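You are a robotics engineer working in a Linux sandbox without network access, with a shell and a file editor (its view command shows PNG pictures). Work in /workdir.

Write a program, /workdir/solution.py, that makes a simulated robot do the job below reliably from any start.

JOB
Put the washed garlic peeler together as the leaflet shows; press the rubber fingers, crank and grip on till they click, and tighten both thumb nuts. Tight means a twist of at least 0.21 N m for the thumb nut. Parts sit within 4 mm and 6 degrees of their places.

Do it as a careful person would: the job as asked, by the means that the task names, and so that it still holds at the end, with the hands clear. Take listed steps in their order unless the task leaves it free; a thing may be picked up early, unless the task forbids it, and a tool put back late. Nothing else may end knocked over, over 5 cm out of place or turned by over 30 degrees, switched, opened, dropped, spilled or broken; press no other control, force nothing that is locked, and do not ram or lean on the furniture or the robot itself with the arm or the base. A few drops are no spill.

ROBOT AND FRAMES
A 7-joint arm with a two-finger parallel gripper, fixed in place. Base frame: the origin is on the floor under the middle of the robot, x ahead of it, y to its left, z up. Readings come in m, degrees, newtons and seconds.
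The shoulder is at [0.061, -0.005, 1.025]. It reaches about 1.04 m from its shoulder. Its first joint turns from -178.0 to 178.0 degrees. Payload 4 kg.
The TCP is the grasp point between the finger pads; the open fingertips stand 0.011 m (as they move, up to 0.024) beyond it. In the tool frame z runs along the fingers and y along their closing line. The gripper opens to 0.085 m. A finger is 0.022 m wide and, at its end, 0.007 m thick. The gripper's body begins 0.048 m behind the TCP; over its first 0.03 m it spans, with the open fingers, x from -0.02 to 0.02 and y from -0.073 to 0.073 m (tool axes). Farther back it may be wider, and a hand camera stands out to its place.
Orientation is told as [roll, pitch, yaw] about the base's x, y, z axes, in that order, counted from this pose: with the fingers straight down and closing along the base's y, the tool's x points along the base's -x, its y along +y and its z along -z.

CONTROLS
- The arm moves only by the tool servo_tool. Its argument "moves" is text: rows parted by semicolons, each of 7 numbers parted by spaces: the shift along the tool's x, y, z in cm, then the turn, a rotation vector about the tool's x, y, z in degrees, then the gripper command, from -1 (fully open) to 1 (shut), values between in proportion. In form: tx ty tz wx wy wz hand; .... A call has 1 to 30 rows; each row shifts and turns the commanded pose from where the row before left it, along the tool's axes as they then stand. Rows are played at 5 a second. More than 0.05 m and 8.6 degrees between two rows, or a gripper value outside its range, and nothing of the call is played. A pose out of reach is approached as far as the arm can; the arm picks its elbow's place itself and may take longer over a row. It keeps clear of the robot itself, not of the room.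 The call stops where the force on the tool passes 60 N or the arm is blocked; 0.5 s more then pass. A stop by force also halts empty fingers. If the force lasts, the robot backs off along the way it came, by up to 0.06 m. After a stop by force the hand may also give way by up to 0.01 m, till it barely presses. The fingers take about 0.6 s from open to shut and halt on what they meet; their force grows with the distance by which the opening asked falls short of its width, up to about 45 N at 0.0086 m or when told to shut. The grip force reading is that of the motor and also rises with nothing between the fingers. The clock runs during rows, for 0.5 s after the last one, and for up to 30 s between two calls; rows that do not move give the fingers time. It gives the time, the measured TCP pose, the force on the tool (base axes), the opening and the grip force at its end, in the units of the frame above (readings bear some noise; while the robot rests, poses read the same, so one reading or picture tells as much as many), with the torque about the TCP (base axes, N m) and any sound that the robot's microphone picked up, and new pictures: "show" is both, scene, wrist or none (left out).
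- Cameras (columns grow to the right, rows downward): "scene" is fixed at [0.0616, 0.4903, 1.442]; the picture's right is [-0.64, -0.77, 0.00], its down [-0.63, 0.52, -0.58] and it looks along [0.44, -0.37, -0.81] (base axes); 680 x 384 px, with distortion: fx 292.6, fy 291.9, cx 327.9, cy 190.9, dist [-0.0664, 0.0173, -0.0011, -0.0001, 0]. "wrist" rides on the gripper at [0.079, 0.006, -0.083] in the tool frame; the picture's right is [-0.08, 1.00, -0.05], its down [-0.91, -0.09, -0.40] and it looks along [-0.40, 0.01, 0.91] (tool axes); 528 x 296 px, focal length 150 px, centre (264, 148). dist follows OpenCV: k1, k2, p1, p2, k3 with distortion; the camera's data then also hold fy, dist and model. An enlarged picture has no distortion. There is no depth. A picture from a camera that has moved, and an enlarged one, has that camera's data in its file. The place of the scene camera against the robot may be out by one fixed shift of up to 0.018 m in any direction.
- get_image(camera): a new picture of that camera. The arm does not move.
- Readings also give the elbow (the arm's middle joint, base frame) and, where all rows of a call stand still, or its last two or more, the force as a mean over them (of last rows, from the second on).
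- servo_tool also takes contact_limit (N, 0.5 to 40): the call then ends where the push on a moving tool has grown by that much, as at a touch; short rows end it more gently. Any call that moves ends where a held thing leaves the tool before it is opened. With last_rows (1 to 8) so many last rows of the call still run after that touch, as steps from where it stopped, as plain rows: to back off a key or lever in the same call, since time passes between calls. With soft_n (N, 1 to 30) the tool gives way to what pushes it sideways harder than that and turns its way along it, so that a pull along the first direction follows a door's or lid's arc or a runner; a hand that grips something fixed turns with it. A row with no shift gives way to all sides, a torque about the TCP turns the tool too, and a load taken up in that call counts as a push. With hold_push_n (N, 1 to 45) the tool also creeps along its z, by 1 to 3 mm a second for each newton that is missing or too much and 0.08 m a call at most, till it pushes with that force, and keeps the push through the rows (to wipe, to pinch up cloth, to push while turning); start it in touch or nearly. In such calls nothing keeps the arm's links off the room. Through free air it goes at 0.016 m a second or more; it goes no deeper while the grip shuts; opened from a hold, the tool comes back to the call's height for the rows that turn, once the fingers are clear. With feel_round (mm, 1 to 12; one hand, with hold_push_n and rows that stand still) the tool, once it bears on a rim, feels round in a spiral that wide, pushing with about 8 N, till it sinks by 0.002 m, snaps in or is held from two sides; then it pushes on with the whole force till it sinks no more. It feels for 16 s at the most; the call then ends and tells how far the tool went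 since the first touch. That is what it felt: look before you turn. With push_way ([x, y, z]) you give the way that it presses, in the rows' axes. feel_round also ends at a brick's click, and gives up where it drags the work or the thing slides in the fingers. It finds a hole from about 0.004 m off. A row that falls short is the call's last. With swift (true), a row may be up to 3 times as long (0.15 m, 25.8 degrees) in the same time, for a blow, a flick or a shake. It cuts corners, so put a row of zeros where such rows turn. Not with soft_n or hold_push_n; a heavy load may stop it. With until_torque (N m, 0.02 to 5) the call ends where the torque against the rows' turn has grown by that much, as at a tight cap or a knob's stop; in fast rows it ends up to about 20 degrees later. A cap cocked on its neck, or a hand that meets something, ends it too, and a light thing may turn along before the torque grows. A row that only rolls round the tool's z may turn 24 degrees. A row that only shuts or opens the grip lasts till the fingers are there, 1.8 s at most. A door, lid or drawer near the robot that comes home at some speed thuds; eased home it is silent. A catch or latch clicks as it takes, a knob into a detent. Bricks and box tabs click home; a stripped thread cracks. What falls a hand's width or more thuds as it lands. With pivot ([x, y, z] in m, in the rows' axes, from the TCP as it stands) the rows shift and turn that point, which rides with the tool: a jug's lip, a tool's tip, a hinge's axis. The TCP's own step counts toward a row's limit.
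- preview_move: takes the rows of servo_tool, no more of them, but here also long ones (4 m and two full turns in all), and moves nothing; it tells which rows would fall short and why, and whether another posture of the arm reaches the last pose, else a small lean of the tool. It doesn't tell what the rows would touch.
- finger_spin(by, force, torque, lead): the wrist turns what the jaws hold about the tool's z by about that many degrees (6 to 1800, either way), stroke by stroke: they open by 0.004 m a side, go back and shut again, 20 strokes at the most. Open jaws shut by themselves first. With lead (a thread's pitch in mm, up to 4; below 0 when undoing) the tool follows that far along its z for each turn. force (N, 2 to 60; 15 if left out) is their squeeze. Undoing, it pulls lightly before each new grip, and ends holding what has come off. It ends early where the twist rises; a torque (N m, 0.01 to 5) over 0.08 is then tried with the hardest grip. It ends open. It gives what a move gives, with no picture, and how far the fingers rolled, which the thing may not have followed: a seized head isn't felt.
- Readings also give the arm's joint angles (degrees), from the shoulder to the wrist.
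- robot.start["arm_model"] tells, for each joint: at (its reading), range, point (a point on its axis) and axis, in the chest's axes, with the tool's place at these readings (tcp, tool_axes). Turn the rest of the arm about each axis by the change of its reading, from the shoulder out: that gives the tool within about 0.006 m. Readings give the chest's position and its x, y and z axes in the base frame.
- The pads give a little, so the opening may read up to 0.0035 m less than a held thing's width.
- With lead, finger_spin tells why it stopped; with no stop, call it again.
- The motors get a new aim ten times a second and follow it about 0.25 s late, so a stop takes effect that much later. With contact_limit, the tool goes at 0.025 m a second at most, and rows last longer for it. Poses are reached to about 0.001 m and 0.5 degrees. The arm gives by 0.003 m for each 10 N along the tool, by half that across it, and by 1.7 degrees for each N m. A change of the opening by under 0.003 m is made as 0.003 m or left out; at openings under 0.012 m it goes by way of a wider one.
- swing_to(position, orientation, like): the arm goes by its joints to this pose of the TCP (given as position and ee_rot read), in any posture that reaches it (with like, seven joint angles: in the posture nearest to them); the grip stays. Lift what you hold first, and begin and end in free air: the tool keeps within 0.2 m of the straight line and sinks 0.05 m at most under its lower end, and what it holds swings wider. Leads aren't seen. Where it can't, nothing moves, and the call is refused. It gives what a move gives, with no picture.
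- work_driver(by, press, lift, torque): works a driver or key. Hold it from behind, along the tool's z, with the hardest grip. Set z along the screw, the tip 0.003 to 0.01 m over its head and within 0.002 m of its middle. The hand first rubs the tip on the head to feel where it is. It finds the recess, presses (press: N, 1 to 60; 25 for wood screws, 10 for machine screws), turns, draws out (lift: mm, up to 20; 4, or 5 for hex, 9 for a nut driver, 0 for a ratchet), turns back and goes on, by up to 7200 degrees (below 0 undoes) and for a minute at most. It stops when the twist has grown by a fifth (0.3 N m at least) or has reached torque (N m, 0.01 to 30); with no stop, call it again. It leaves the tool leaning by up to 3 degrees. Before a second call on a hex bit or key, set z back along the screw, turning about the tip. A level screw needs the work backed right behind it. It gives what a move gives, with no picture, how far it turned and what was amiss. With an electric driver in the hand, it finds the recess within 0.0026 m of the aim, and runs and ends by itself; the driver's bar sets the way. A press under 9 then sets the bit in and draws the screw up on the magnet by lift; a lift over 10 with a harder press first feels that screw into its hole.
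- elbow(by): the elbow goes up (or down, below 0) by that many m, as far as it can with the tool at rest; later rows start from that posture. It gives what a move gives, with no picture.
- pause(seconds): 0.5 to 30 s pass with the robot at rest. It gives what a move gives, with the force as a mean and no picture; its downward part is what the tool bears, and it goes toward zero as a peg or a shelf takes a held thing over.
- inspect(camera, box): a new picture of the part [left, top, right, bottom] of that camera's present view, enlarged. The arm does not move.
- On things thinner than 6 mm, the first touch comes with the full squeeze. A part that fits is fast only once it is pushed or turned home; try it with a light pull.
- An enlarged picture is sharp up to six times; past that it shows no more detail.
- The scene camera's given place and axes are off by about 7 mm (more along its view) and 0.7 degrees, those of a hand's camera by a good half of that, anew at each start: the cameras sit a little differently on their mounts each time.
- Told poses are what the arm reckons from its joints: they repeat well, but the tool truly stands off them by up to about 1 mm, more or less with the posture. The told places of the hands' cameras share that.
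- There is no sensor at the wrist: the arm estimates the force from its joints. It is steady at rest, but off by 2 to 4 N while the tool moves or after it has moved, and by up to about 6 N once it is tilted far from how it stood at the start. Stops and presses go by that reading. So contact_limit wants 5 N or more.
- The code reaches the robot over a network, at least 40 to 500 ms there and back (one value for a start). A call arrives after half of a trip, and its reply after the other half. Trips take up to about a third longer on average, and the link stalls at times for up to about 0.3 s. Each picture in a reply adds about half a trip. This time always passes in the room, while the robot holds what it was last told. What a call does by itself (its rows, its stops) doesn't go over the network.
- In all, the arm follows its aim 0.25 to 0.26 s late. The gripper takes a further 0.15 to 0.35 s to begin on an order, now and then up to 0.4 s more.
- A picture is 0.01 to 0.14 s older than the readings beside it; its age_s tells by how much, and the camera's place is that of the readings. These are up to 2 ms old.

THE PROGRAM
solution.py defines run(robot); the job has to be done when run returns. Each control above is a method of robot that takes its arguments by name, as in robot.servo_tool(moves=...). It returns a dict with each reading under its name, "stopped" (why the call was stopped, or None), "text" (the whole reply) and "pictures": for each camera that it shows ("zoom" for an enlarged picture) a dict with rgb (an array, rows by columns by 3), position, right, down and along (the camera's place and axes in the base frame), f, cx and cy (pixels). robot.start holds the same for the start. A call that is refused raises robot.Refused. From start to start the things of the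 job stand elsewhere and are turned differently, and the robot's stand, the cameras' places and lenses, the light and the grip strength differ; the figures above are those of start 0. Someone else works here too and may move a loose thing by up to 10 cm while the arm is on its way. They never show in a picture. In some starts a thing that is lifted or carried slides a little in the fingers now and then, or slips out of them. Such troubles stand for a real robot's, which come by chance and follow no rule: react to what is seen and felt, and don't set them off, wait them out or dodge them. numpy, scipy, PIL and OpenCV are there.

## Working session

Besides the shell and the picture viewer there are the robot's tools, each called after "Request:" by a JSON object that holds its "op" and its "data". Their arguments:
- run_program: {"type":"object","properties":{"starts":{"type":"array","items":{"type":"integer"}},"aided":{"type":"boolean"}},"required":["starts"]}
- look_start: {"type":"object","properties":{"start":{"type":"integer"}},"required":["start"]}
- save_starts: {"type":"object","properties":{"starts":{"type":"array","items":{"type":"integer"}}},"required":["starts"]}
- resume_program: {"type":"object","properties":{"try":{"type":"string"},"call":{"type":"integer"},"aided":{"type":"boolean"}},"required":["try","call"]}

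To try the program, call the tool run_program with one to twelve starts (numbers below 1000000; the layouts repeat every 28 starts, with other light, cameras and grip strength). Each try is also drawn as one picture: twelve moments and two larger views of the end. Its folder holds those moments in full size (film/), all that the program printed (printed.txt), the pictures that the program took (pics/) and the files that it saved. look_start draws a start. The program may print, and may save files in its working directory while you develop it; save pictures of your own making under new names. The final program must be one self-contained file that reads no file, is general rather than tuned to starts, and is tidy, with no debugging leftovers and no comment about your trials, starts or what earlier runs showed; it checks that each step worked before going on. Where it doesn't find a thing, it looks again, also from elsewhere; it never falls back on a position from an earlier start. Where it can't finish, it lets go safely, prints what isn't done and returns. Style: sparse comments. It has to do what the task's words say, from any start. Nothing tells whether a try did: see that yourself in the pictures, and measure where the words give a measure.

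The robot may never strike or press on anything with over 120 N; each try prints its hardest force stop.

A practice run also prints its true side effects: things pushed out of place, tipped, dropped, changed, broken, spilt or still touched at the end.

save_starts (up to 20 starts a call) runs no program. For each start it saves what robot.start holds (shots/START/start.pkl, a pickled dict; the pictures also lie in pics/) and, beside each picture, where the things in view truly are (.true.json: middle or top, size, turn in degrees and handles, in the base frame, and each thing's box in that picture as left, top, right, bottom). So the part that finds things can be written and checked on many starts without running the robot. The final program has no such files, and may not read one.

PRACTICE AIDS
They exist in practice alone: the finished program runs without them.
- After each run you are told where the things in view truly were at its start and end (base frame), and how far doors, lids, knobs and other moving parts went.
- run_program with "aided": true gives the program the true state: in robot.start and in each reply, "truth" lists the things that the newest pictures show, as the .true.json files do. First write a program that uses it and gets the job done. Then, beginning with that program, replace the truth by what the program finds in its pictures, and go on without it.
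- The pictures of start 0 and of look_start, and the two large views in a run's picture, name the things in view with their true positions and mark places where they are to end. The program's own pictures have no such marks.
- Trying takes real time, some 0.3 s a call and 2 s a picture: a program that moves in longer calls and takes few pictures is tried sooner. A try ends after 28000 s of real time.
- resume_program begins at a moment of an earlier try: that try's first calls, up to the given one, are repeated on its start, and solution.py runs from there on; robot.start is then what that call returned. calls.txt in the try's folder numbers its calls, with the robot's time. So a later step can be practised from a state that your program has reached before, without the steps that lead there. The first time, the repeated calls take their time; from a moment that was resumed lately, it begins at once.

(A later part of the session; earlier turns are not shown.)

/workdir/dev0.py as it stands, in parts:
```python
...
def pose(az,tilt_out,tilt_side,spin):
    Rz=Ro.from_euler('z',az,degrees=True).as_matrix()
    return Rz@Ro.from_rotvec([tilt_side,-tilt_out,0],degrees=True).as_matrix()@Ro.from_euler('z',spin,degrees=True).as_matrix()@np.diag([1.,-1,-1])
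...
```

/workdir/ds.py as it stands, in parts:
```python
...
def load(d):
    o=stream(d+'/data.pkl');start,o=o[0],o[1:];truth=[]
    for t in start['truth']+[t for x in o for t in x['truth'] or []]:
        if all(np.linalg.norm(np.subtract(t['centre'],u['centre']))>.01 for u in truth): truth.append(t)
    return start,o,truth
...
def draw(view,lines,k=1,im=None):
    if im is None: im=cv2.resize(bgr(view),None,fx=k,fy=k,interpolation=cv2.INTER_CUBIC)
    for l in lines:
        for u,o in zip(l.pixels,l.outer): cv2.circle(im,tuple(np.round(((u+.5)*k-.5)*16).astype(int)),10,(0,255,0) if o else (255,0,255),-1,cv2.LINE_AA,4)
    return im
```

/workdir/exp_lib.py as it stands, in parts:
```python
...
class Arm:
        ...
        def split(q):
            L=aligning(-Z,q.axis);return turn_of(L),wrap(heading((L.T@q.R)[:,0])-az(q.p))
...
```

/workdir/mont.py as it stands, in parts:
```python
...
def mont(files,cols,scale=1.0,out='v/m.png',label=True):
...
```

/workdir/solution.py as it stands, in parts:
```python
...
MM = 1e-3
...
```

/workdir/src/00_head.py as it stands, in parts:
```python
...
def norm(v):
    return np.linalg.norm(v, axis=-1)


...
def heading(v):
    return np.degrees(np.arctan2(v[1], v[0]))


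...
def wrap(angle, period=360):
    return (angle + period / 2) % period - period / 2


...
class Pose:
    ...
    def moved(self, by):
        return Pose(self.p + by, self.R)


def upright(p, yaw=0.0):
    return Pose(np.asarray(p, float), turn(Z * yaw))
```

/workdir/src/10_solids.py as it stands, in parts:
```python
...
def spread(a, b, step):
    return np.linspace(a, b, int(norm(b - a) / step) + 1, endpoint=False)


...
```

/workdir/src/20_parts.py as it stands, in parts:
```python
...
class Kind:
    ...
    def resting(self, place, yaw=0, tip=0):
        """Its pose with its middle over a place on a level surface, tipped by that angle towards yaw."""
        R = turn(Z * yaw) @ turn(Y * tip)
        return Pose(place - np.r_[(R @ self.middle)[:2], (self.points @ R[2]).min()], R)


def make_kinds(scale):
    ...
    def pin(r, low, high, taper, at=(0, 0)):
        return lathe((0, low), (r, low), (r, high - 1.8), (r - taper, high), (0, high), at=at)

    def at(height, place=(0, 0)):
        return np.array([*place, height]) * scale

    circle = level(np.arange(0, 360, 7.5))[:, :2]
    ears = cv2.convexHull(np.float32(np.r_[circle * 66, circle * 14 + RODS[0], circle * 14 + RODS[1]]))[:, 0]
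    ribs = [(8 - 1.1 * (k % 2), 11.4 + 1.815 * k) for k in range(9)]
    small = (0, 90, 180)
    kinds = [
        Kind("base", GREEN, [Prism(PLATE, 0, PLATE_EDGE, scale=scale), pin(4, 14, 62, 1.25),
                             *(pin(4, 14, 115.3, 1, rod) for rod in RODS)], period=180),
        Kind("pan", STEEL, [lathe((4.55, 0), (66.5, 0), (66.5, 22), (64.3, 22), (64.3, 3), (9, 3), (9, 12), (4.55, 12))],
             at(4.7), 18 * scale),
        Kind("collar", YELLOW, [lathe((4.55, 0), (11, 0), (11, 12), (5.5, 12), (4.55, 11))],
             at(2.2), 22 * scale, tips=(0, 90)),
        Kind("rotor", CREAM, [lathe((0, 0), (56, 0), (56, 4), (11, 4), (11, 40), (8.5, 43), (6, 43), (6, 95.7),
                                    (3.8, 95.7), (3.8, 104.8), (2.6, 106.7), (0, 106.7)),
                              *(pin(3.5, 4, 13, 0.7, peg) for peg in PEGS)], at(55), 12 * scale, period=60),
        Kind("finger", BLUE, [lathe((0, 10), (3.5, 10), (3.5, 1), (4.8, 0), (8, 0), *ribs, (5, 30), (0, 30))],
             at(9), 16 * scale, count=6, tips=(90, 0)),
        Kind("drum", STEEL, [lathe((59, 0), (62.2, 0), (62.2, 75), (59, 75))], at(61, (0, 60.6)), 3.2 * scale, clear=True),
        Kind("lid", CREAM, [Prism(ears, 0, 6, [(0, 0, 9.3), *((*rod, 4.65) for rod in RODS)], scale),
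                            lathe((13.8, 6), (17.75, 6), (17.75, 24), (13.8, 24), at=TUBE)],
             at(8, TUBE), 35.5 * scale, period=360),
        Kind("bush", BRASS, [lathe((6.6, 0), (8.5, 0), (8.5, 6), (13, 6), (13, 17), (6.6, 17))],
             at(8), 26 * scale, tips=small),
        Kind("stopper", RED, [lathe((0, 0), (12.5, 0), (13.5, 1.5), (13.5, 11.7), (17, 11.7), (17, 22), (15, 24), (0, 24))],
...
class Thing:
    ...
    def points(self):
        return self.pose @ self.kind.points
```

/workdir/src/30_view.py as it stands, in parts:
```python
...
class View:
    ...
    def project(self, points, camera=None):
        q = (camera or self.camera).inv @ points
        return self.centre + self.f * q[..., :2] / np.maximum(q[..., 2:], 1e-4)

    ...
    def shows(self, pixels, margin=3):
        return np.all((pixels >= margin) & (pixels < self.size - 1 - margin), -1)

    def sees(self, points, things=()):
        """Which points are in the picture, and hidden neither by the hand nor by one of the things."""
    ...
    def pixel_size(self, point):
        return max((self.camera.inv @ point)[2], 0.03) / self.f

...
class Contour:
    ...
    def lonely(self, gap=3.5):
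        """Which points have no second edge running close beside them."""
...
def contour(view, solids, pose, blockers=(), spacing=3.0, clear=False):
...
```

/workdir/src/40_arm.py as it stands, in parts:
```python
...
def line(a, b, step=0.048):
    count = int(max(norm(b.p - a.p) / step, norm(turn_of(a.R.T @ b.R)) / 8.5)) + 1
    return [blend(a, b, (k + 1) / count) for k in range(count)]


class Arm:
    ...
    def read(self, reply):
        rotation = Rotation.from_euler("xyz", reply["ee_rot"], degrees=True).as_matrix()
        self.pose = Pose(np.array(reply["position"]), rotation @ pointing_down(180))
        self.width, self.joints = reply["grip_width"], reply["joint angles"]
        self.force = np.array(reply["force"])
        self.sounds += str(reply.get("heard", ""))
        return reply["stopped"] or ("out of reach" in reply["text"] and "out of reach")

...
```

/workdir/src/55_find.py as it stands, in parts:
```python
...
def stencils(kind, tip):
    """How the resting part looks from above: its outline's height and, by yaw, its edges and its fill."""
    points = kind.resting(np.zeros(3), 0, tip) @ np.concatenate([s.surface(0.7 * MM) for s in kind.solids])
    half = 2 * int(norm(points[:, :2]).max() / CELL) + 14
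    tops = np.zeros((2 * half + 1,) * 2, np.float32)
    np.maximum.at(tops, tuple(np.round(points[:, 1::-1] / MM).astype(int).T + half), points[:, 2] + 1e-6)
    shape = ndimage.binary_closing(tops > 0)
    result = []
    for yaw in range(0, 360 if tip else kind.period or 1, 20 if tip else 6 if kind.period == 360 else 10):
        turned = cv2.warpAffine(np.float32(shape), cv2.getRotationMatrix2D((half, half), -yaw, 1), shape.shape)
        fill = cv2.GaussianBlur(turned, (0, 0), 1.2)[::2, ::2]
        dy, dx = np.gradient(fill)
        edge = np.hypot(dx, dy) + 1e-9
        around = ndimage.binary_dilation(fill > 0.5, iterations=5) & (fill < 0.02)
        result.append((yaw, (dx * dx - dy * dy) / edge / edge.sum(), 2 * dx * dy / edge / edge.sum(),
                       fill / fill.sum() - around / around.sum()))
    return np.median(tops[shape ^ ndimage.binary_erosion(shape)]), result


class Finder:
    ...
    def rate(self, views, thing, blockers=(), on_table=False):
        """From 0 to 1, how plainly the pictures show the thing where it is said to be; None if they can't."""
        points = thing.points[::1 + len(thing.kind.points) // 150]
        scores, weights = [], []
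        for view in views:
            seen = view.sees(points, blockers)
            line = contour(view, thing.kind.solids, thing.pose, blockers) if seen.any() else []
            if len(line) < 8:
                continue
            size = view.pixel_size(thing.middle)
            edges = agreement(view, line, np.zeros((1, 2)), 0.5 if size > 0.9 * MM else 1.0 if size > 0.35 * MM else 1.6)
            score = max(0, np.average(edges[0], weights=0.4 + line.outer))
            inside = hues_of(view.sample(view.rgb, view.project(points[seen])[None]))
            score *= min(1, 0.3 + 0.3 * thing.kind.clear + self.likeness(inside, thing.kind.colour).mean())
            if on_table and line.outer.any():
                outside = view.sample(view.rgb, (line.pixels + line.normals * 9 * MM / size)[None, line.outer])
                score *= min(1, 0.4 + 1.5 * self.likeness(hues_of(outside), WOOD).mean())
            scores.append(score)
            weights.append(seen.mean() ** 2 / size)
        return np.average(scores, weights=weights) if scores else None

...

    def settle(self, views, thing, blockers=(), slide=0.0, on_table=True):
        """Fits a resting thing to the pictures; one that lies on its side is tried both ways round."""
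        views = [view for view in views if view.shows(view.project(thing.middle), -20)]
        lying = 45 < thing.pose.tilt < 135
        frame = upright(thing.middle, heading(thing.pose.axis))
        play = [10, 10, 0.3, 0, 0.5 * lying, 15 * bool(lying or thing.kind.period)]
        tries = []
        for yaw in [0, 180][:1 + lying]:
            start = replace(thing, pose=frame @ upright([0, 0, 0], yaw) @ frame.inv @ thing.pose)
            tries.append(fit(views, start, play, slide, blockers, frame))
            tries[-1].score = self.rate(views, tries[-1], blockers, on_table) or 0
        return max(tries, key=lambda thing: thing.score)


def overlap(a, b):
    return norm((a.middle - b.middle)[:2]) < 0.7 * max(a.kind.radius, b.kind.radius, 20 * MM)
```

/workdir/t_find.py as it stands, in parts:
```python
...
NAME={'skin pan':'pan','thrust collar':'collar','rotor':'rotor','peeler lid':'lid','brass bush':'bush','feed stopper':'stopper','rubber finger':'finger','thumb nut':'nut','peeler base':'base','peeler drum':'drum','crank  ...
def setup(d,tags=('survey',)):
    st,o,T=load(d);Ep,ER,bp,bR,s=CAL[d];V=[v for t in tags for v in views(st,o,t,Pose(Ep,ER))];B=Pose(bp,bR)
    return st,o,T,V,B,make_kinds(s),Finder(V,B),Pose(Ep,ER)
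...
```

View /workdir/v/m.png

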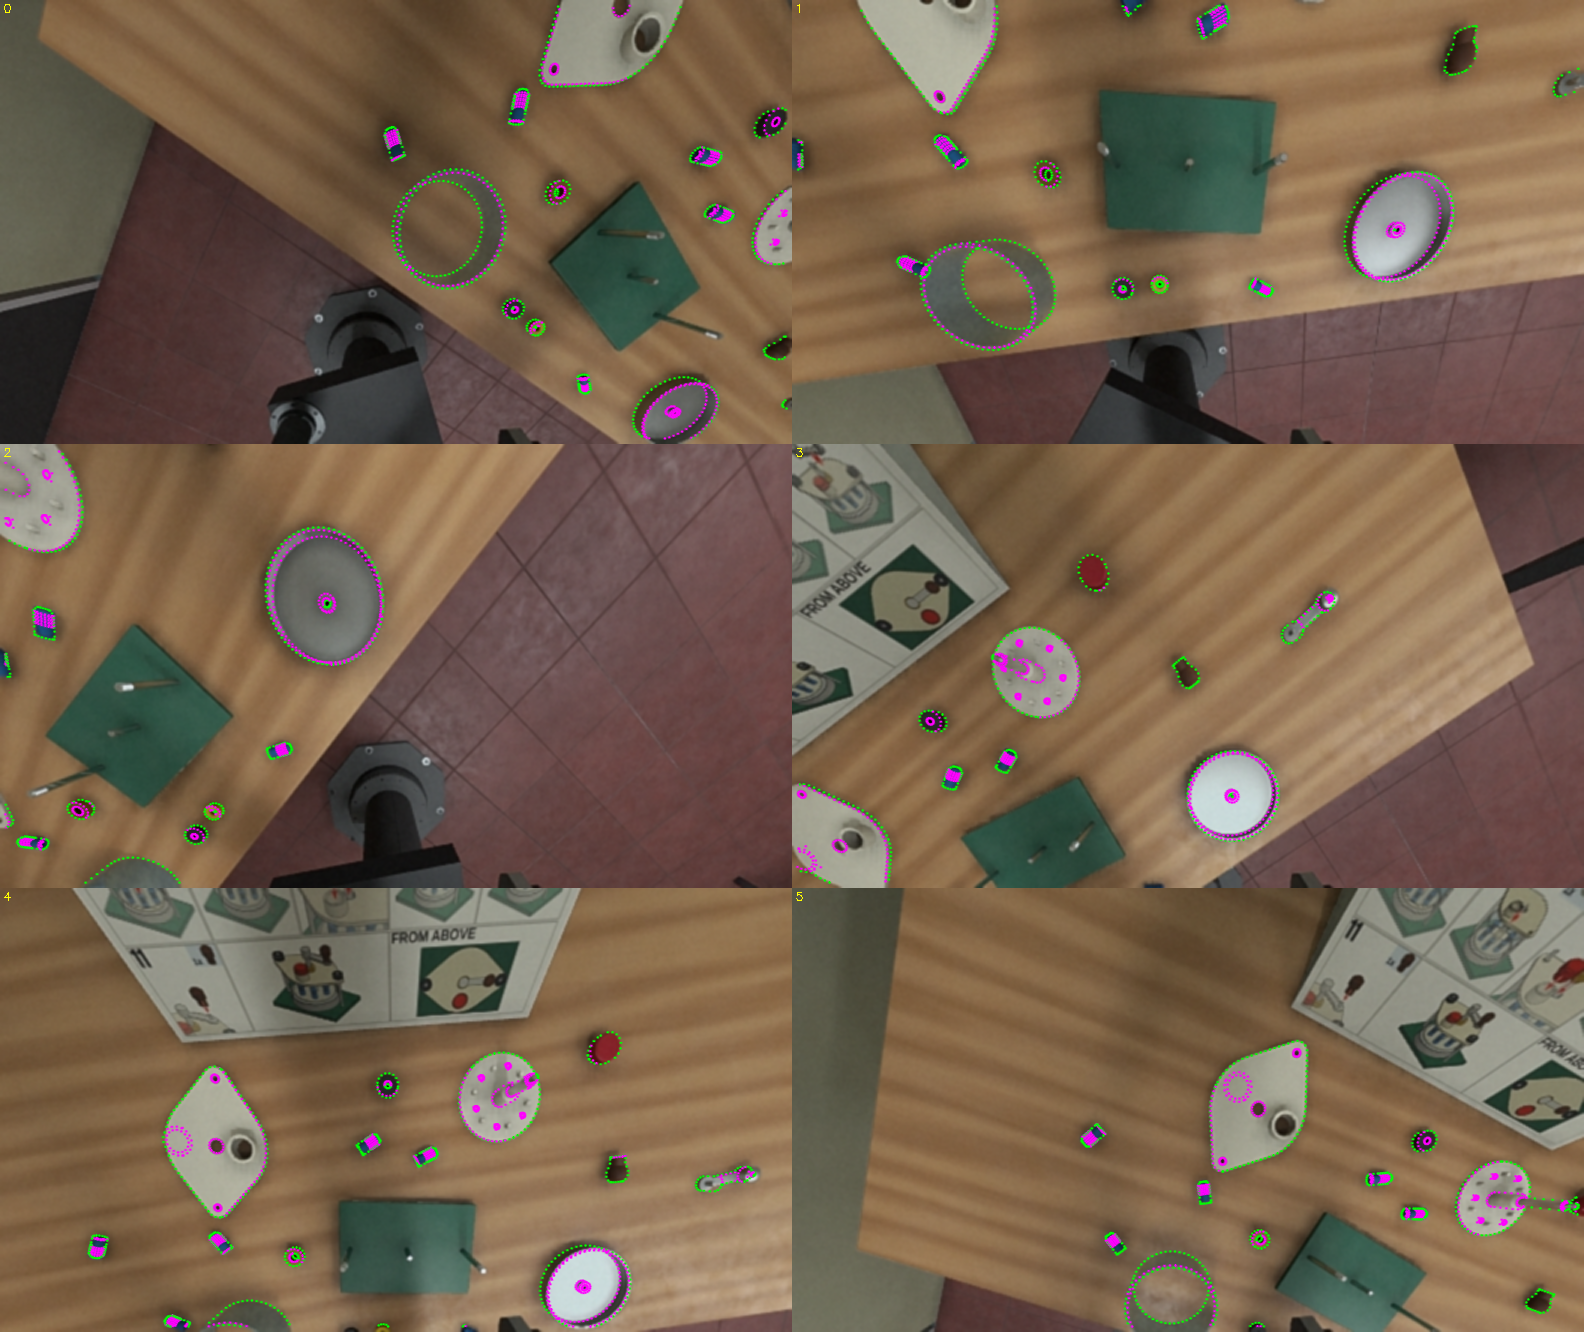

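```bash
cd /workdir && python - <<'EOF'
s=open('src/55_find.py').read()
s=s.replace("for yaw in range(0, 360 if tip else kind.period or 1, 20 if tip else 6 if kind.period == 360 else 10):","for yaw in spread(0, 180, min(24, 0.6 / kind.radius)) if tip or kind.period >= 180 else [0]:")
s=s.replace('''            size = view.pixel_size(thing.middle)
            edges =''','''            line, size = line[line.outer | line.lonely()], view.pixel_size(thing.middle)
            edges =''')
old=s[s.index("    def settle("):s.index("def overlap")]
s=s.replace(old,'''    def settle(self, views, thing, blockers=(), slide=0.0, on_table=True):
        """Fits a resting thing to the pictures, in each of the turns in which it looks much the same."""
        views = [view for view in views if view.shows(view.project(thing.middle), -20)]
        lying = 45 < thing.pose.tilt < 135
        play = [10, 10, 0.3, 0, 0.5 * lying, 15 * bool(lying or thing.kind.period)]

        def fitted(start, slide):
            result = fit(views, start, play, slide, blockers, upright(start.middle, heading(start.pose.axis)))
            return replace(result, score=self.rate(views, result, blockers, on_table) or 0)

        thing = fitted(thing, slide)
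        if lying or thing.kind.period == 360:
            return max(thing, fitted(thing.turned(180), min(slide, 4 * MM)), key=lambda t: t.score)
        if thing.kind.period == 60:
            return fitted(max(map(thing.turned, range(-30, 30, 3)), key=lambda t: self.rate(views, t, blockers) or 0), 0)
        return thing


''')
open('src/55_find.py','w').write(s)
s=open('src/20_parts.py').read()
s=s.replace('''        return self.pose @ self.kind.points
''','''        return self.pose @ self.kind.points

    def turned(self, angle):
        return replace(self, pose=upright(self.middle, angle) @ self.pose.moved(-self.middle))
''')
s=s.replace("    ribs = [(8 - 1.1 * (k % 2), 11.4 + 1.815 * k) for k in range(9)]\n","").replace("(8, 0), *ribs, (5, 30)","(7.9, 0), (7.9, 11.4), (7.45, 13), (7.45, 26.6), (5, 30)")
open('src/20_parts.py','w').write(s)
s=open('src/10_solids.py').read()
s=s.replace("int(norm(b - a) / step) + 1, endpoint","int(np.linalg.norm(b - a) / step) + 1, endpoint")
open('src/10_solids.py','w').write(s)
EOF
cat > t_flip.py <<'EOF'
from t_find import *
res={};ims=[]
for d in RUNS:
    st,o,T,V,B,K,F,E=setup(d)
    for v in views(st,o,'part',E):
        t=v.info['thing'];k=K[NAME[t['name']]];ly=t['tilt']>45
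        th=Thing(k,k.resting(np.r_[t['centre'][:2],B.p[2]],t['yaw']-90*ly,90*ly))
        if not v.sees(th.points).all(): continue
        r=F.settle([v],th,slide=6*MM)
        e=wrap(heading(r.pose.axis)-heading(th.pose.axis)) if ly else wrap(r.pose.yaw-th.pose.yaw,k.period or 1)
        fl=fit([v],r.turned(180),[10,10,.3,0,0,15],3*MM)
        res.setdefault(k.name,[]).append((r.score,r.score-(F.rate([v],fl,(),True) or 0),norm(r.middle-th.middle)/MM,abs(e)))
        if abs(e)>8 or r.score<.45: ims.append(draw(v,[contour(v,k.solids,r.pose)]));cv2.putText(ims[-1],'%s %.2f %d'%(d[-3:],r.score,e),(20,20),0,.5,(255,255,255))
for n,r in res.items(): print(n,len(r),*[np.percentile(c,[0,5,50,95,100]) for c in np.array(r).T])
mont([cv2.resize(i,None,fx=296/max(i.shape),fy=296/max(i.shape)) for i in ims[:24]],6)
EOF
export OMP_NUM_THREADS=1; (python t_find.py > v/find.txt 2>&1 &) ; python t_flip.py; sleep 100; cat v/find.txt
```

```text
pan 14 [0.76 0.77 0.83 0.86 0.87] [-0.01 -0.01 -0.    0.    0.  ] [0.24 0.34 0.94 1.42 1.5 ] [0. 0. 0. 0. 0.]
collar 15 [0.5  0.52 0.9  0.98 0.98] [-0.01 -0.01  0.    0.01  0.01] [0.25 0.27 0.63 2.12 2.15] [0. 0. 0. 0. 0.]
drum 14 [0.86 0.87 0.91 0.93 0.94] [-0.01 -0.   -0.   -0.   -0.  ] [0.4  0.47 1.07 1.65 1.74] [0. 0. 0. 0. 0.]
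bush 14 [0.57 0.67 0.93 0.96 0.96] [-0. -0.  0.  0.  0.] [0.28 0.36 0.68 1.74 1.83] [0. 0. 0. 0. 0.]
finger 115 [0.76 0.86 0.91 0.95 0.98] [0.02 0.1  0.2  0.28 0.31] [0.07 0.21 0.76 1.76 2.38] [0.01 0.02 0.28 0.63 0.92]
nut 31 [0.72 0.77 0.91 0.95 0.96] [-0.01 -0.   -0.    0.    0.01] [0.25 0.29 0.94 1.81 1.95] [0. 0. 0. 0. 0.]
rotor 13 [0.79 0.8  0.84 0.87 0.88] [-0.   -0.    0.    0.    0.01] [0.42 0.44 0.7  1.58 2.26] [ 0.06  0.09  0.43  9.92 23.9 ]
lid 20 [0.88 0.91 0.95 0.96 0.96] [0.03 0.06 0.08 0.11 0.12] [0.18 0.21 0.74 1.82 1.87] [0.   0.03 0.26 0.56 0.65]
stopper 15 [0.71 0.87 0.98 0.99 0.99] [-0.01 -0.01 -0.    0.    0.  ] [0.46 0.49 0.94 1.65 1.75] [0. 0. 0. 0. 0.]
100 8s  pa .86/.38 co .80/.52 ro .86/.31 fi .91 fi .90 fi .90 fi .89 fi .87 fi .81/.27 dr .85/.13 li .93/.46 bu .70/.60 st .93/.42 nu .89 nu .85/.25 cr .78/.28 gr .82/.20
101 8s  pa .76/.30 co .68/.47 ro .84/.30 fi .87 fi .86 fi .86 fi .85 fi .85 fi .84/.20 dr .81/.36 li .91/.35 bu .76/.55 st .91/.39 nu .86 nu .85/.36 cr .74/.36 gr .81/.25
102 8s  pa .81/.46 co .68/.41 ro .87/.32 fi .93 fi .90 fi .90 fi .87 fi .86 fi .76/.29 dr .87/.36 li .93/.44 bu .60/.42 st .96/.47 nu .77 nu .74/.19 cr .64/.27 gr .79/.24
103 9s  pa .78/.46 co .78/.26 ro .85/.35 fi .89 fi .89 fi .87 fi .86 fi .85 fi .80/.28 dr .84/.40 li .94/.49 bu .61/.54 st .94/.29 nu .83 nu .79/.25 cr .77/.33 gr .81/.26
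104 7s  pa .76/.39 co .80/.47 ro .86/.32 fi .94 fi .91 fi .90 fi .89 fi .87 fi .81/.16 dr .81/.24 li .94/.37 bu .63/.53 st .94/.33 nu .84 nu .83/.40 cr .78/.36 gr .84/.23
106 8s  pa .84/.41 co .74/.64 ro .86/.34 fi .89 fi .88 fi .88 fi .86 fi .86 fi .83/.26 dr .86/.34 li .93/.38 bu .80/.44 st .91/.41 nu .91 nu .84/.22 cr .79/.20 gr .81/.13
107 8s  pa .86/.40 co .67/.37 ro .80/.36 fi .93 fi .91 fi .88 fi .88 fi .87 fi .85/.24 dr .89/.35 li .94/.44 bu .46/.30 st .93/.37 nu .93 nu .80/.25 cr .83/.36 gr .83/.24
108 7s  pa .85/.30 co .79/.62 ro .86/.32 fi .91 fi .89 fi .88 fi .87 fi .86 fi .86/.19 dr .79/.32 li .93/.43 bu .84/.65 st .91/.31 nu .84 nu .77/.28 cr .76/.34 gr .80/.23
109 7s  pa .83/.35 co .79/.55 ro .87/.34 fi .88 fi .87 fi .86 fi .85 fi .84 fi .77/.27 dr .87/.17 li .90/.40 bu .62/.57 st .93/.39 nu .71 nu .71/.19 cr .83/.35 gr .79/.46
110 7s  pa .69/.24 co .73/.46 ro .85/.32 fi .89 fi .89 fi .88 fi .87 fi .87 fi .85/.21 dr .77/.19 li .94/.31 bu .73/.65 st .96/.34 nu .79 nu .78/.38 cr .74/.43 gr .81/.42
111 9s  pa .78/.34 co .81/.60 ro .87/.35 fi .92 fi .88 fi .88 fi .88 fi .87 fi .86/.22 dr .80/.28 li .94/.34 bu .86/.64 st .95/.40 nu .91 nu .85/.35 cr .67/.18 gr .61/.18
113 8s  pa .80/.37 co .87/.55 ro .80/.31 fi .92 fi .90 fi .89 fi .89 fi .88 fi .85/.18 dr .77/.15 li .95/.41 bu .82/.57 st .09(!305)/.36 nu .87 nu .73/.26 cr .76/.23 gr .15/.16
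114 9s  pa .82/.39 co .86/.69 ro .85/.29 fi .93 fi .88 fi .86 fi .85 fi .84 fi .83/.21 dr .89/.23 li .92/.39 bu .81/.75 st .90/.41 nu .89 nu .84/.29 cr .78/.31 gr .80/.45
115 8s  pa .71/.31 co .74/.51 ro .84/.24 fi .86 fi .86 fi .86 fi .85 fi .84 fi .84/.24 dr .80/.19 li .91/.34 bu .74/.57 st .92/.23 nu .82 nu .75/.22 cr .81/.29 gr .78/.10
```

View /workdir/v/m.png

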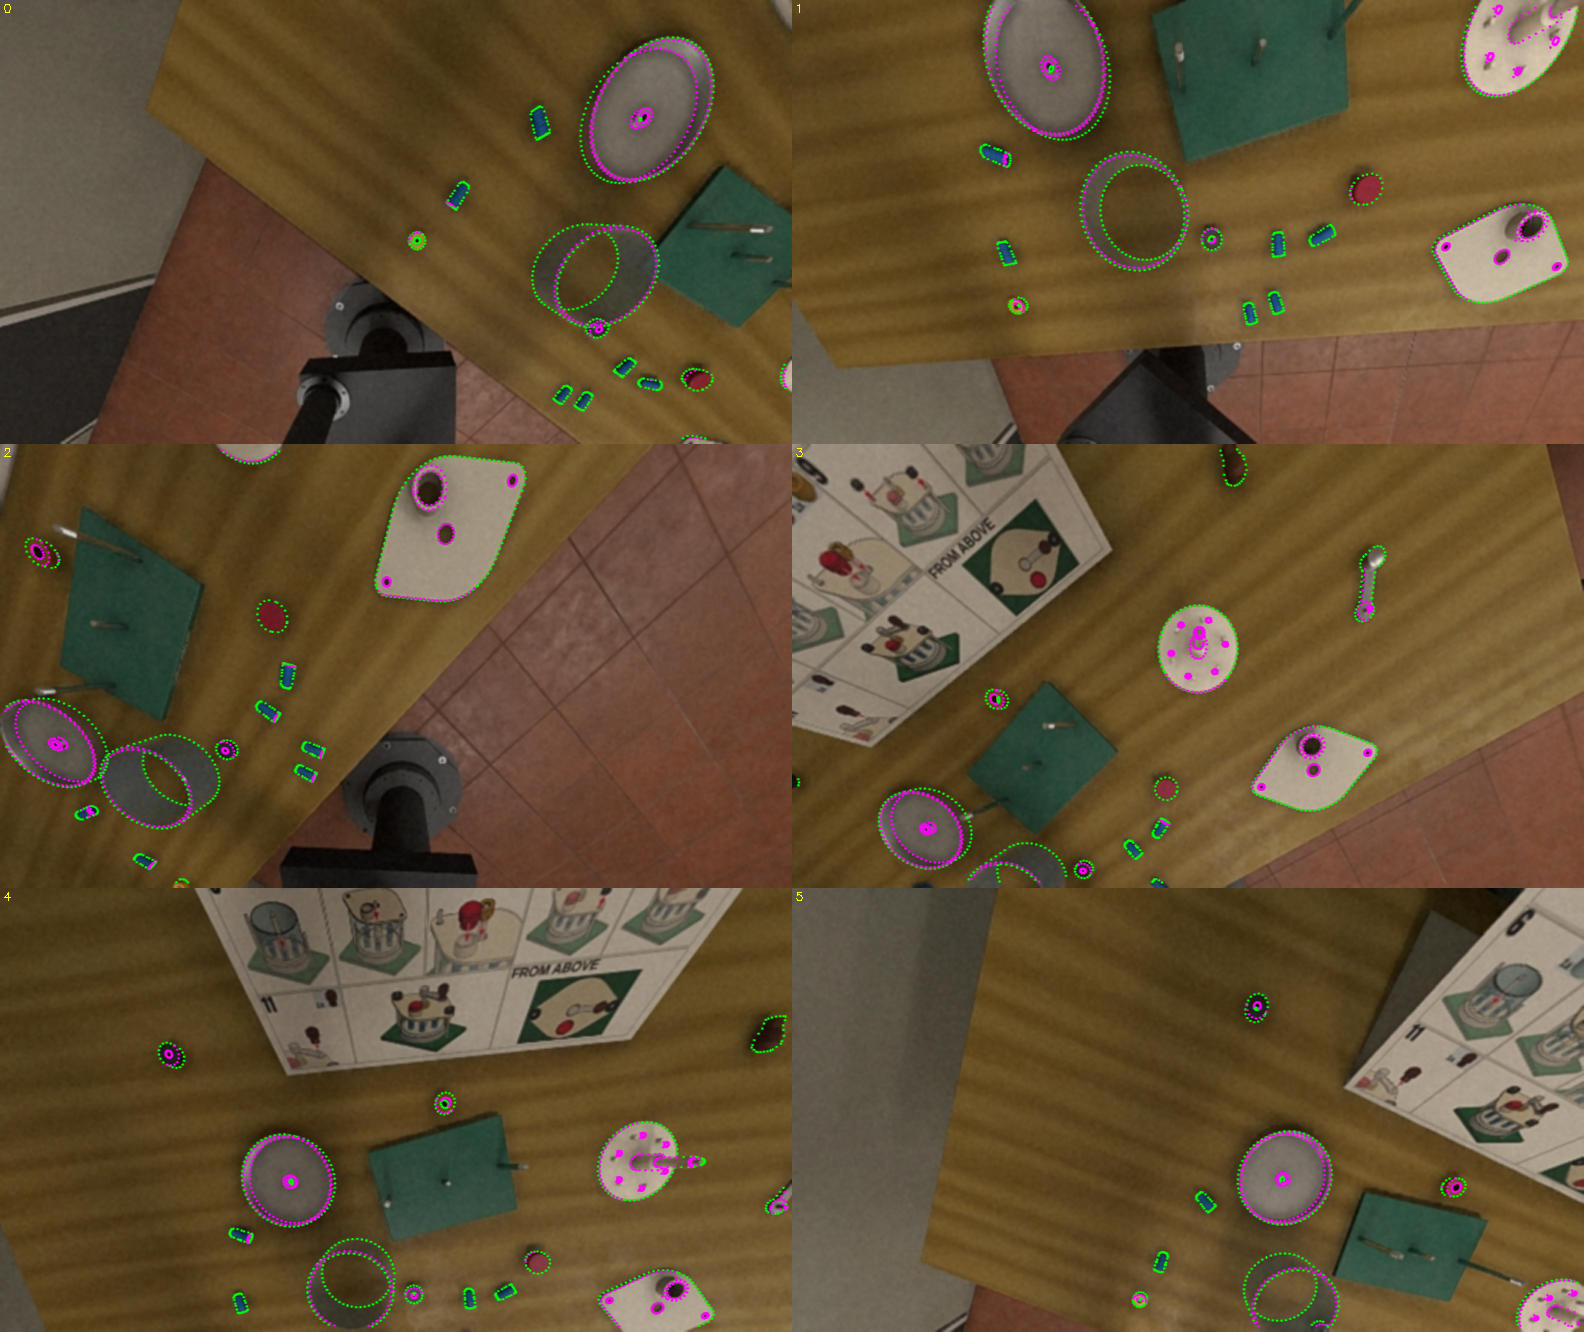

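```bash
cd /workdir && sleep 60; tail -9 v/find.txt; export OMP_NUM_THREADS=1; cat > t_rot.py <<'EOF'
from t_find import *
ims=[]
for d in RUNS:
    st,o,T,V,B,K,F,E=setup(d)
    for v in views(st,o,'part',E):
        t=v.info['thing'];k=K[NAME[t['name']]]
        if k.name!='rotor': continue
        th=Thing(k,k.resting(np.r_[t['centre'][:2],B.p[2]],t['yaw']))
        r=F.settle([v],th,slide=6*MM);e=wrap(r.pose.yaw-t['yaw'],60)
        print(d[-3:],round(e,1),(np.array([F.rate([v],r.turned(a-e)) or 0 for a in range(-30,30,4)])*100).round().astype(int))
        i=bgr(v);cv2.putText(i,'%s %.2f %d'%(d[-3:],r.score,e),(20,20),0,.6,(255,255,255));ims.append(i)
mont(ims,5,.6)
EOF
python t_rot.py
```

```text
115 8s  pa .71/.31 co .74/.51 ro .84/.24 fi .86 fi .86 fi .86 fi .85 fi .84 fi .84/.24 dr .80/.19 li .91/.34 bu .74/.57 st .92/.23 nu .82 nu .75/.22 cr .81/.29 gr .78/.10
117 8s  pa .81/.39 co .75/.64 ro .83/.31 fi .91 fi .87 fi .87 fi .85 fi .84 fi .82/.24 dr .83/.38 li .90/.43 bu .75/.46 st .93/.54 nu .77 nu .75/.36 cr .69/.34 gr .79/.17
119 8s  pa .76/.44 co .80/.56 ro .83/.39 fi .91 fi .90 fi .88 fi .88 fi .88 fi .84/.21 dr .88/.21 li .93/.39 bu .77/.66 st .93/.24 nu .87 nu .74/.33 cr .80/.31 gr .78/.19
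120 8s  pa .74/.37 co .70/.67 ro .81/.38 fi .90 fi .90 fi .88 fi .87 fi .85 fi .81/.44 dr .80/.27 li .92/.38 bu .84/.58 st .93/.43 nu .92 nu .86/.28 cr .76/.29 gr .85/.23
122 8s  pa .72/.34 co .88/.62 ro .84/.30 fi .90 fi .86 fi .84 fi .82 fi .81 fi .80/.26 dr .79/.33 li .91/.33 bu .71/.55 st .92/.32 nu .86 nu .76/.34 cr .68/.29 gr .79/.25
123 8s  pa .74/.43 co .70/.46 ro .84/.27 fi .86 fi .85 fi .83 fi .83 fi .80 fi .78/.25 dr .75/.32 li .91/.38 bu .62/.62 st .74/.31 nu .84 nu .70/.28 cr .74/.29 gr .71/.26
124 9s  pa .69/.40 co .85/.50 ro .86/.32 fi .91 fi .89 fi .88 fi .88 fi .86 fi .83/.25 dr .86/.26 li .93/.37 bu .60/.58 st .95/.51 nu .86 nu .81/.37 cr .80/.31 gr .81/.21
125 9s  pa .81/.36 co .76/.47 ro .87/.31 fi .90 fi .89 fi .88 fi .87 fi .83 fi .83/.26 dr .84/.14 li .94/.46 bu .81/.52 st .93/.46 nu .83 nu .75/.37 cr .82/.28 gr .83/.44
126 9s  pa .74/.40 co .84/.65 ro .89/.32 fi .87 fi .87 fi .87 fi .86 fi .85 fi .81/.23 dr .82/.19 li .94/.39 bu .82/.66 st .95/.39 nu .81 nu .80/.27 cr .70/.30 gr .84/.21
101 0.3 [78 78 78 78 78 79 79 82 82 79 80 79 78 79 77]
102 0.1 [82 82 81 80 80 80 81 82 81 80 80 81 80 81 81]
103 0.6 [78 78 78 78 79 80 80 81 82 77 79 78 79 78 78]
107 0.4 [84 83 83 83 81 82 83 84 85 82 83 82 82 84 83]
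108 -23.9 [78 79 78 78 78 78 78 80 77 77 77 76 77 77 77]
109 -0.4 [80 80 80 79 78 80 80 83 82 79 83 81 81 82 81]
110 0.2 [78 78 77 76 76 77 78 81 78 78 78 80 80 80 79]
111 0.1 [79 79 79 79 79 80 80 83 85 82 82 81 80 80 80]
114 0.2 [81 81 81 81 81 81 83 84 85 83 83 83 82 82 81]
115 0.8 [81 81 79 77 79 78 79 79 81 77 77 78 79 79 80]
117 0.6 [82 82 83 83 82 83 81 81 83 81 81 80 81 80 80]
119 0.5 [77 77 77 78 78 78 80 81 82 80 79 77 78 78 78]
120 0.7 [83 82 83 82 82 82 83 83 85 83 84 83 83 83 84]
122 -0.4 [80 80 79 79 77 78 77 80 80 79 79 78 79 80 81]
123 -0.5 [76 76 76 76 75 77 75 78 77 77 79 77 78 77 76]
124 0.1 [81 81 82 82 82 82 80 83 83 80 82 80 81 80 80]
126 0.5 [82 83 82 82 81 84 82 84 85 83 84 84 84 84 83]
```

View /workdir/v/m.png

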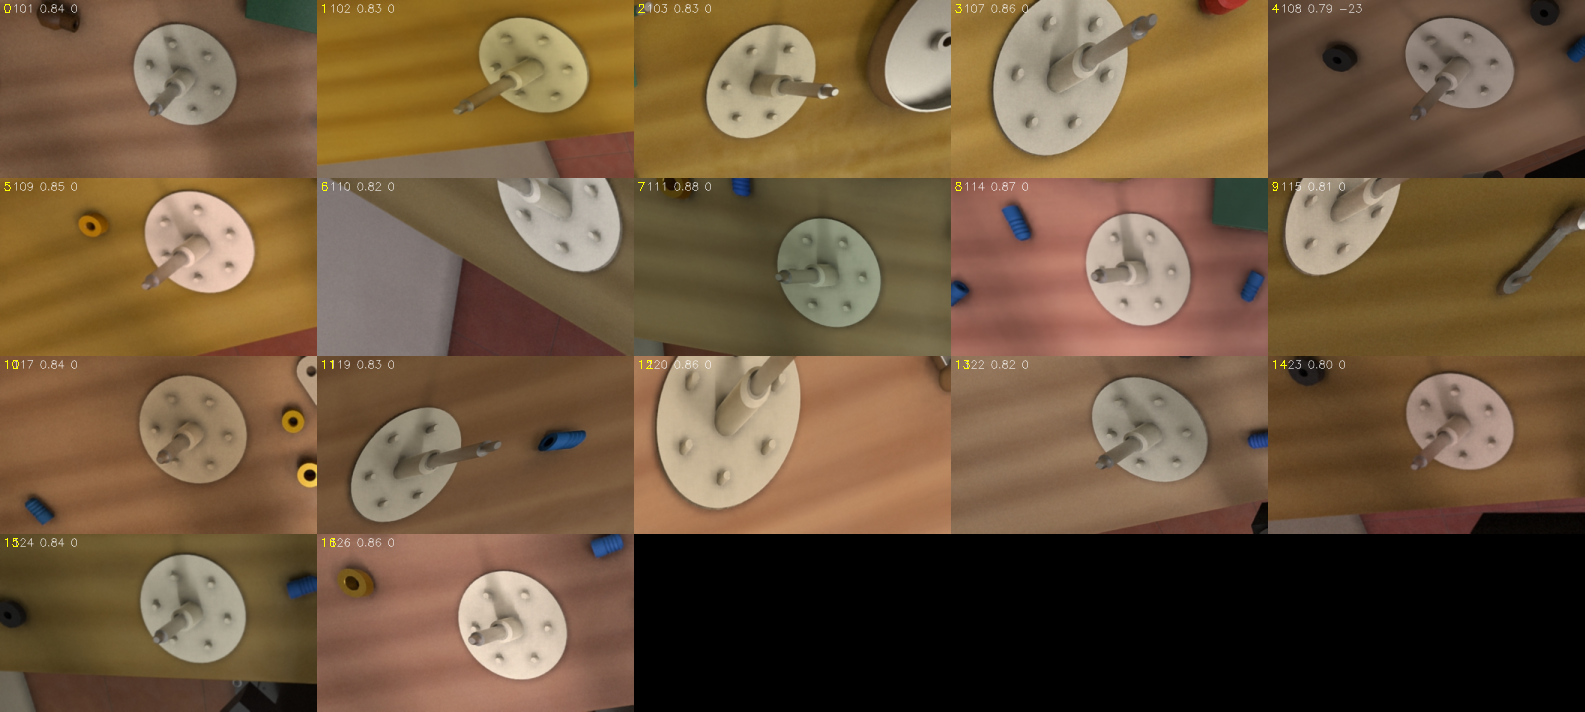

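```bash
cd /workdir
grep -v "^   T\|^settle\|^## grip\|^## lift\|^## leave\|^## down" runs/009_start0/printed.txt | sed -e 's/ee_rot[^|]*|//' -e 's/grasp_force[^|]*|//' | cut -c1-420 | head -70
python - <<'EOF'
import json,glob,numpy as np
out={}
for f in glob.glob('/workdir/shots/**/*scene*.true.json',recursive=True):
    j=json.load(open(f));L=j if isinstance(j,list) else j.get('things',j);n=int(f.split('/')[3])
    for t in L:
        if t['name']=='peeler base' and n<28:
            c=np.array(t['centre'][:2])-[.06,0];a=np.radians(t['yaw']);s=t['size'][0]/.2
            r=[np.linalg.norm(c+k*.084*s*np.array([np.cos(a),np.sin(a)])) for k in(-1,1)];out[n]=(round(min(r),3),round(max(r),3))
print(*['%d:%.3f-%.3f'%(k,*out[k]) for k in sorted(out)])
EOF
```

```text
## insert time: 36.2 | position: [0.5068, 0.3391, 0.7816] |  force: [-0.7, -1.1, 3.6] | wrist_torque: [0.23, -0.2, 0.11] | grip_width: 0.0168 |  stopped in row 15: the force on the tool changed by as much as was asked; the commanded pose now lies on the row's line, as far along as the tool got
short by mm [-0.2  0.1  3. ]
## insert time: 63.5 | position: [0.5069, 0.3392, 0.7904] |  force: [-2.2, -1.7, 2.6] | wrist_torque: [0.41, -0.27, 0.17] | grip_width: 0.0213 |  stopped in row 11: the force on the tool changed by as much as was asked; the commanded pose now lies on the row's line, as far along as the tool got
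short by mm [-0.1  0.2  2.8]
## insert time: 88.1 | position: [0.507, 0.3393, 0.8527] |  force: [0.2, -2.2, 2.7] | wrist_torque: [0.47, -0.06, 0.09] | grip_width: 0.0115 |  stopped in row 9: the force on the tool changed by as much as was asked; the commanded pose now lies on the row's line, as far along as the tool got
short by mm [0.  0.3 1.5]
## stand time: 114.4 | position: [0.2369, 0.4693, 0.7711] |  force: [-0.4, -2.4, 2.2] | wrist_torque: [0.15, 0.07, -0.14] | grip_width: 0.0133 | grasp_force: 44.8
## insert time: 141.2 | position: [0.5366, 0.3625, 0.8106] |  force: [-2.7, -1.7, 5.7] | wrist_torque: [0.28, -0.2, 0.16] | grip_width: 0.0147 | grasp_force: 44.6
short by mm [0.4 0.7 1.3]
## push20 time: 143.9 | position: [0.5361, 0.3631, 0.8093] |  force: [-7.1, -4.4, 19.0] | mean force: [-6.28, -4.44, 18.15] | wrist_torque: [0.22, -0.11, 0.15] | grip_width: 0.0147 | grasp_force: 45.0
[-0.1  1.3  0. ]
## push40 time: 147.1 | position: [0.5361, 0.3636, 0.8072] |  force: [-12.6, -9.3, 39.5] | mean force: [-11.81, -8.49, 37.03] | wrist_torque: [0.0, 0.22, 0.1] | grip_width: 0.0147 |  heard: snap
[-0.1  1.8 -2.1]
## push2 time: 149.1 | position: [0.5367, 0.3634, 0.8082] |  force: [-1.4, 1.7, 0.8] | mean force: [-4.0, -1.67, 10.97] | wrist_torque: [0.35, -0.26, 0.03] | grip_width: 0.0147 | grasp_force: 45.2
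## insert time: 179.6 | position: [0.4627, 0.2998, 0.8446] |  force: [0.4, -0.5, -1.2] | wrist_torque: [0.24, -0.13, 0.1] | grip_width: 0.0038 | grasp_force: 41.2
## insert time: 181.2 | position: [0.4633, 0.3, 0.8382] |  force: [-1.1, -0.8, 2.8] | wrist_torque: [0.25, -0.34, 0.08] | grip_width: 0.0038 |  stopped in row 3: the force on the tool changed by as much as was asked; the commanded pose now lies on the row's line, as far along as the tool got
short by mm [0.4 0.2 2.6]
## insert time: 215.0 | position: [0.4784, 0.3138, 0.8592] |  force: [0.1, -1.3, 7.0] | wrist_torque: [0.48, -0.17, 0.16] | grip_width: 0.0347 | grasp_force: 45.0
short by mm [0.5 0.7 2.5]
## insert time: 240.1 | position: [0.5613, 0.2778, 0.8768] |  force: [-3.0, -2.6, 5.8] | wrist_torque: [0.55, 0.03, 0.1] | grip_width: 0.0273 | grasp_force: 45.0
short by mm [-0.  -0.   1.8]
## spin time: 303.9 | position: [0.5618, 0.2784, 0.8656] |  force: [0.4, -0.4, -0.7] | mean force: [0.46, -0.68, -0.65] | wrist_torque: [0.12, 0.13, 0.09] | grip_width: 0.0409 |  fingers rolled: 910.0 | strokes: 6
dict_keys(['stopped', 'text', 'time', 'position', 'ee_rot', 'force', 'mean force', 'wrist_torque', 'grip_width', 'grasp_force', 'joint angles', 'elbow', 'chest position', 'chest axes', 'fingers rolled', 'strokes', 'truth', 'pictures'])
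[ 0.5  0.6 -9.4]
## spin time: 376.7 | position: [0.5621, 0.2788, 0.8626] |  force: [-0.6, -1.6, -0.6] | mean force: [-0.7, -1.7, -0.43] | wrist_torque: [0.36, -0.03, 0.12] | grip_width: 0.0409 |  fingers rolled: 900.0 | strokes: 6
dict_keys(['stopped', 'text', 'time', 'position', 'ee_rot', 'force', 'mean force', 'wrist_torque', 'grip_width', 'grasp_force', 'joint angles', 'elbow', 'chest position', 'chest axes', 'fingers rolled', 'strokes', 'truth', 'pictures'])
[  0.8   1.  -12.4]
## spin time: 451.6 | position: [0.5622, 0.2788, 0.8616] |  force: [-0.6, -2.5, 0.3] | mean force: [-0.51, -2.59, 0.13] | wrist_torque: [0.47, -0.29, 0.05] | grip_width: 0.0399 |  fingers rolled: 607.0 | strokes: 7 | stopped: the twist at the wrist rose to the torque asked for
dict_keys(['stopped', 'text', 'time', 'position', 'ee_rot', 'force', 'mean force', 'wrist_torque', 'grip_width', 'grasp_force', 'joint angles', 'elbow', 'chest position', 'chest axes', 'fingers rolled', 'strokes', 'truth', 'pictures'])
[  0.9   1.  -13.4]
## insert time: 478.9 | position: [0.5071, 0.3391, 0.8955] |  force: [-3.1, -0.8, 7.5] | wrist_torque: [0.19, -0.29, 0.23] | grip_width: 0.0213 | grasp_force: 45.1
short by mm [0.1 0.1 2. ]
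## push20 time: 481.6 | position: [0.5087, 0.3392, 0.8945] |  force: [-3.6, -1.2, 20.7] | mean force: [-3.33, -1.11, 17.85] | wrist_torque: [0.09, -0.12, 0.16] | grip_width: 0.0217 |  heard: snap
[1.7 0.2 1. ]
## push40 time: 484.3 | position: [0.5092, 0.3399, 0.8649] |  force: [-7.1, -7.0, 37.0] | mean force: [-3.63, -4.62, 27.08] | wrist_torque: [0.01, 0.31, 0.09] | grip_width: 0.0213 | grasp_force: 44.1
[  2.2   0.9 -28.6]
## push2 time: 486.0 | position: [0.509, 0.3399, 0.8651] |  force: [2.2, 0.0, 0.9] | mean force: [0.76, -1.0, 9.53] | wrist_torque: [0.34, -0.23, 0.07] | grip_width: 0.0213 | grasp_force: 44.3
0:0.560-0.574 1:0.526-0.529 2:0.526-0.531 3:0.557-0.615 4:0.403-0.559 5:0.527-0.584 6:0.378-0.431 7:0.431-0.480 8:0.431-0.575 9:0.474-0.507 10:0.494-0.513 11:0.376-0.537 12:0.496-0.530 13:0.489-0.649 14:0.524-0.608 15:0.417-0.548 16:0.490-0.496 17:0.402-0.411 18:0.474-0.638 19:0.412-0.468 20:0.460-0.566 21:0.558-0.682 22:0.484-0.542 23:0.445-0.477 24:0.365-0.451 25:0.445-0.461 26:0.549-0.707 27:0.441-0.595
```

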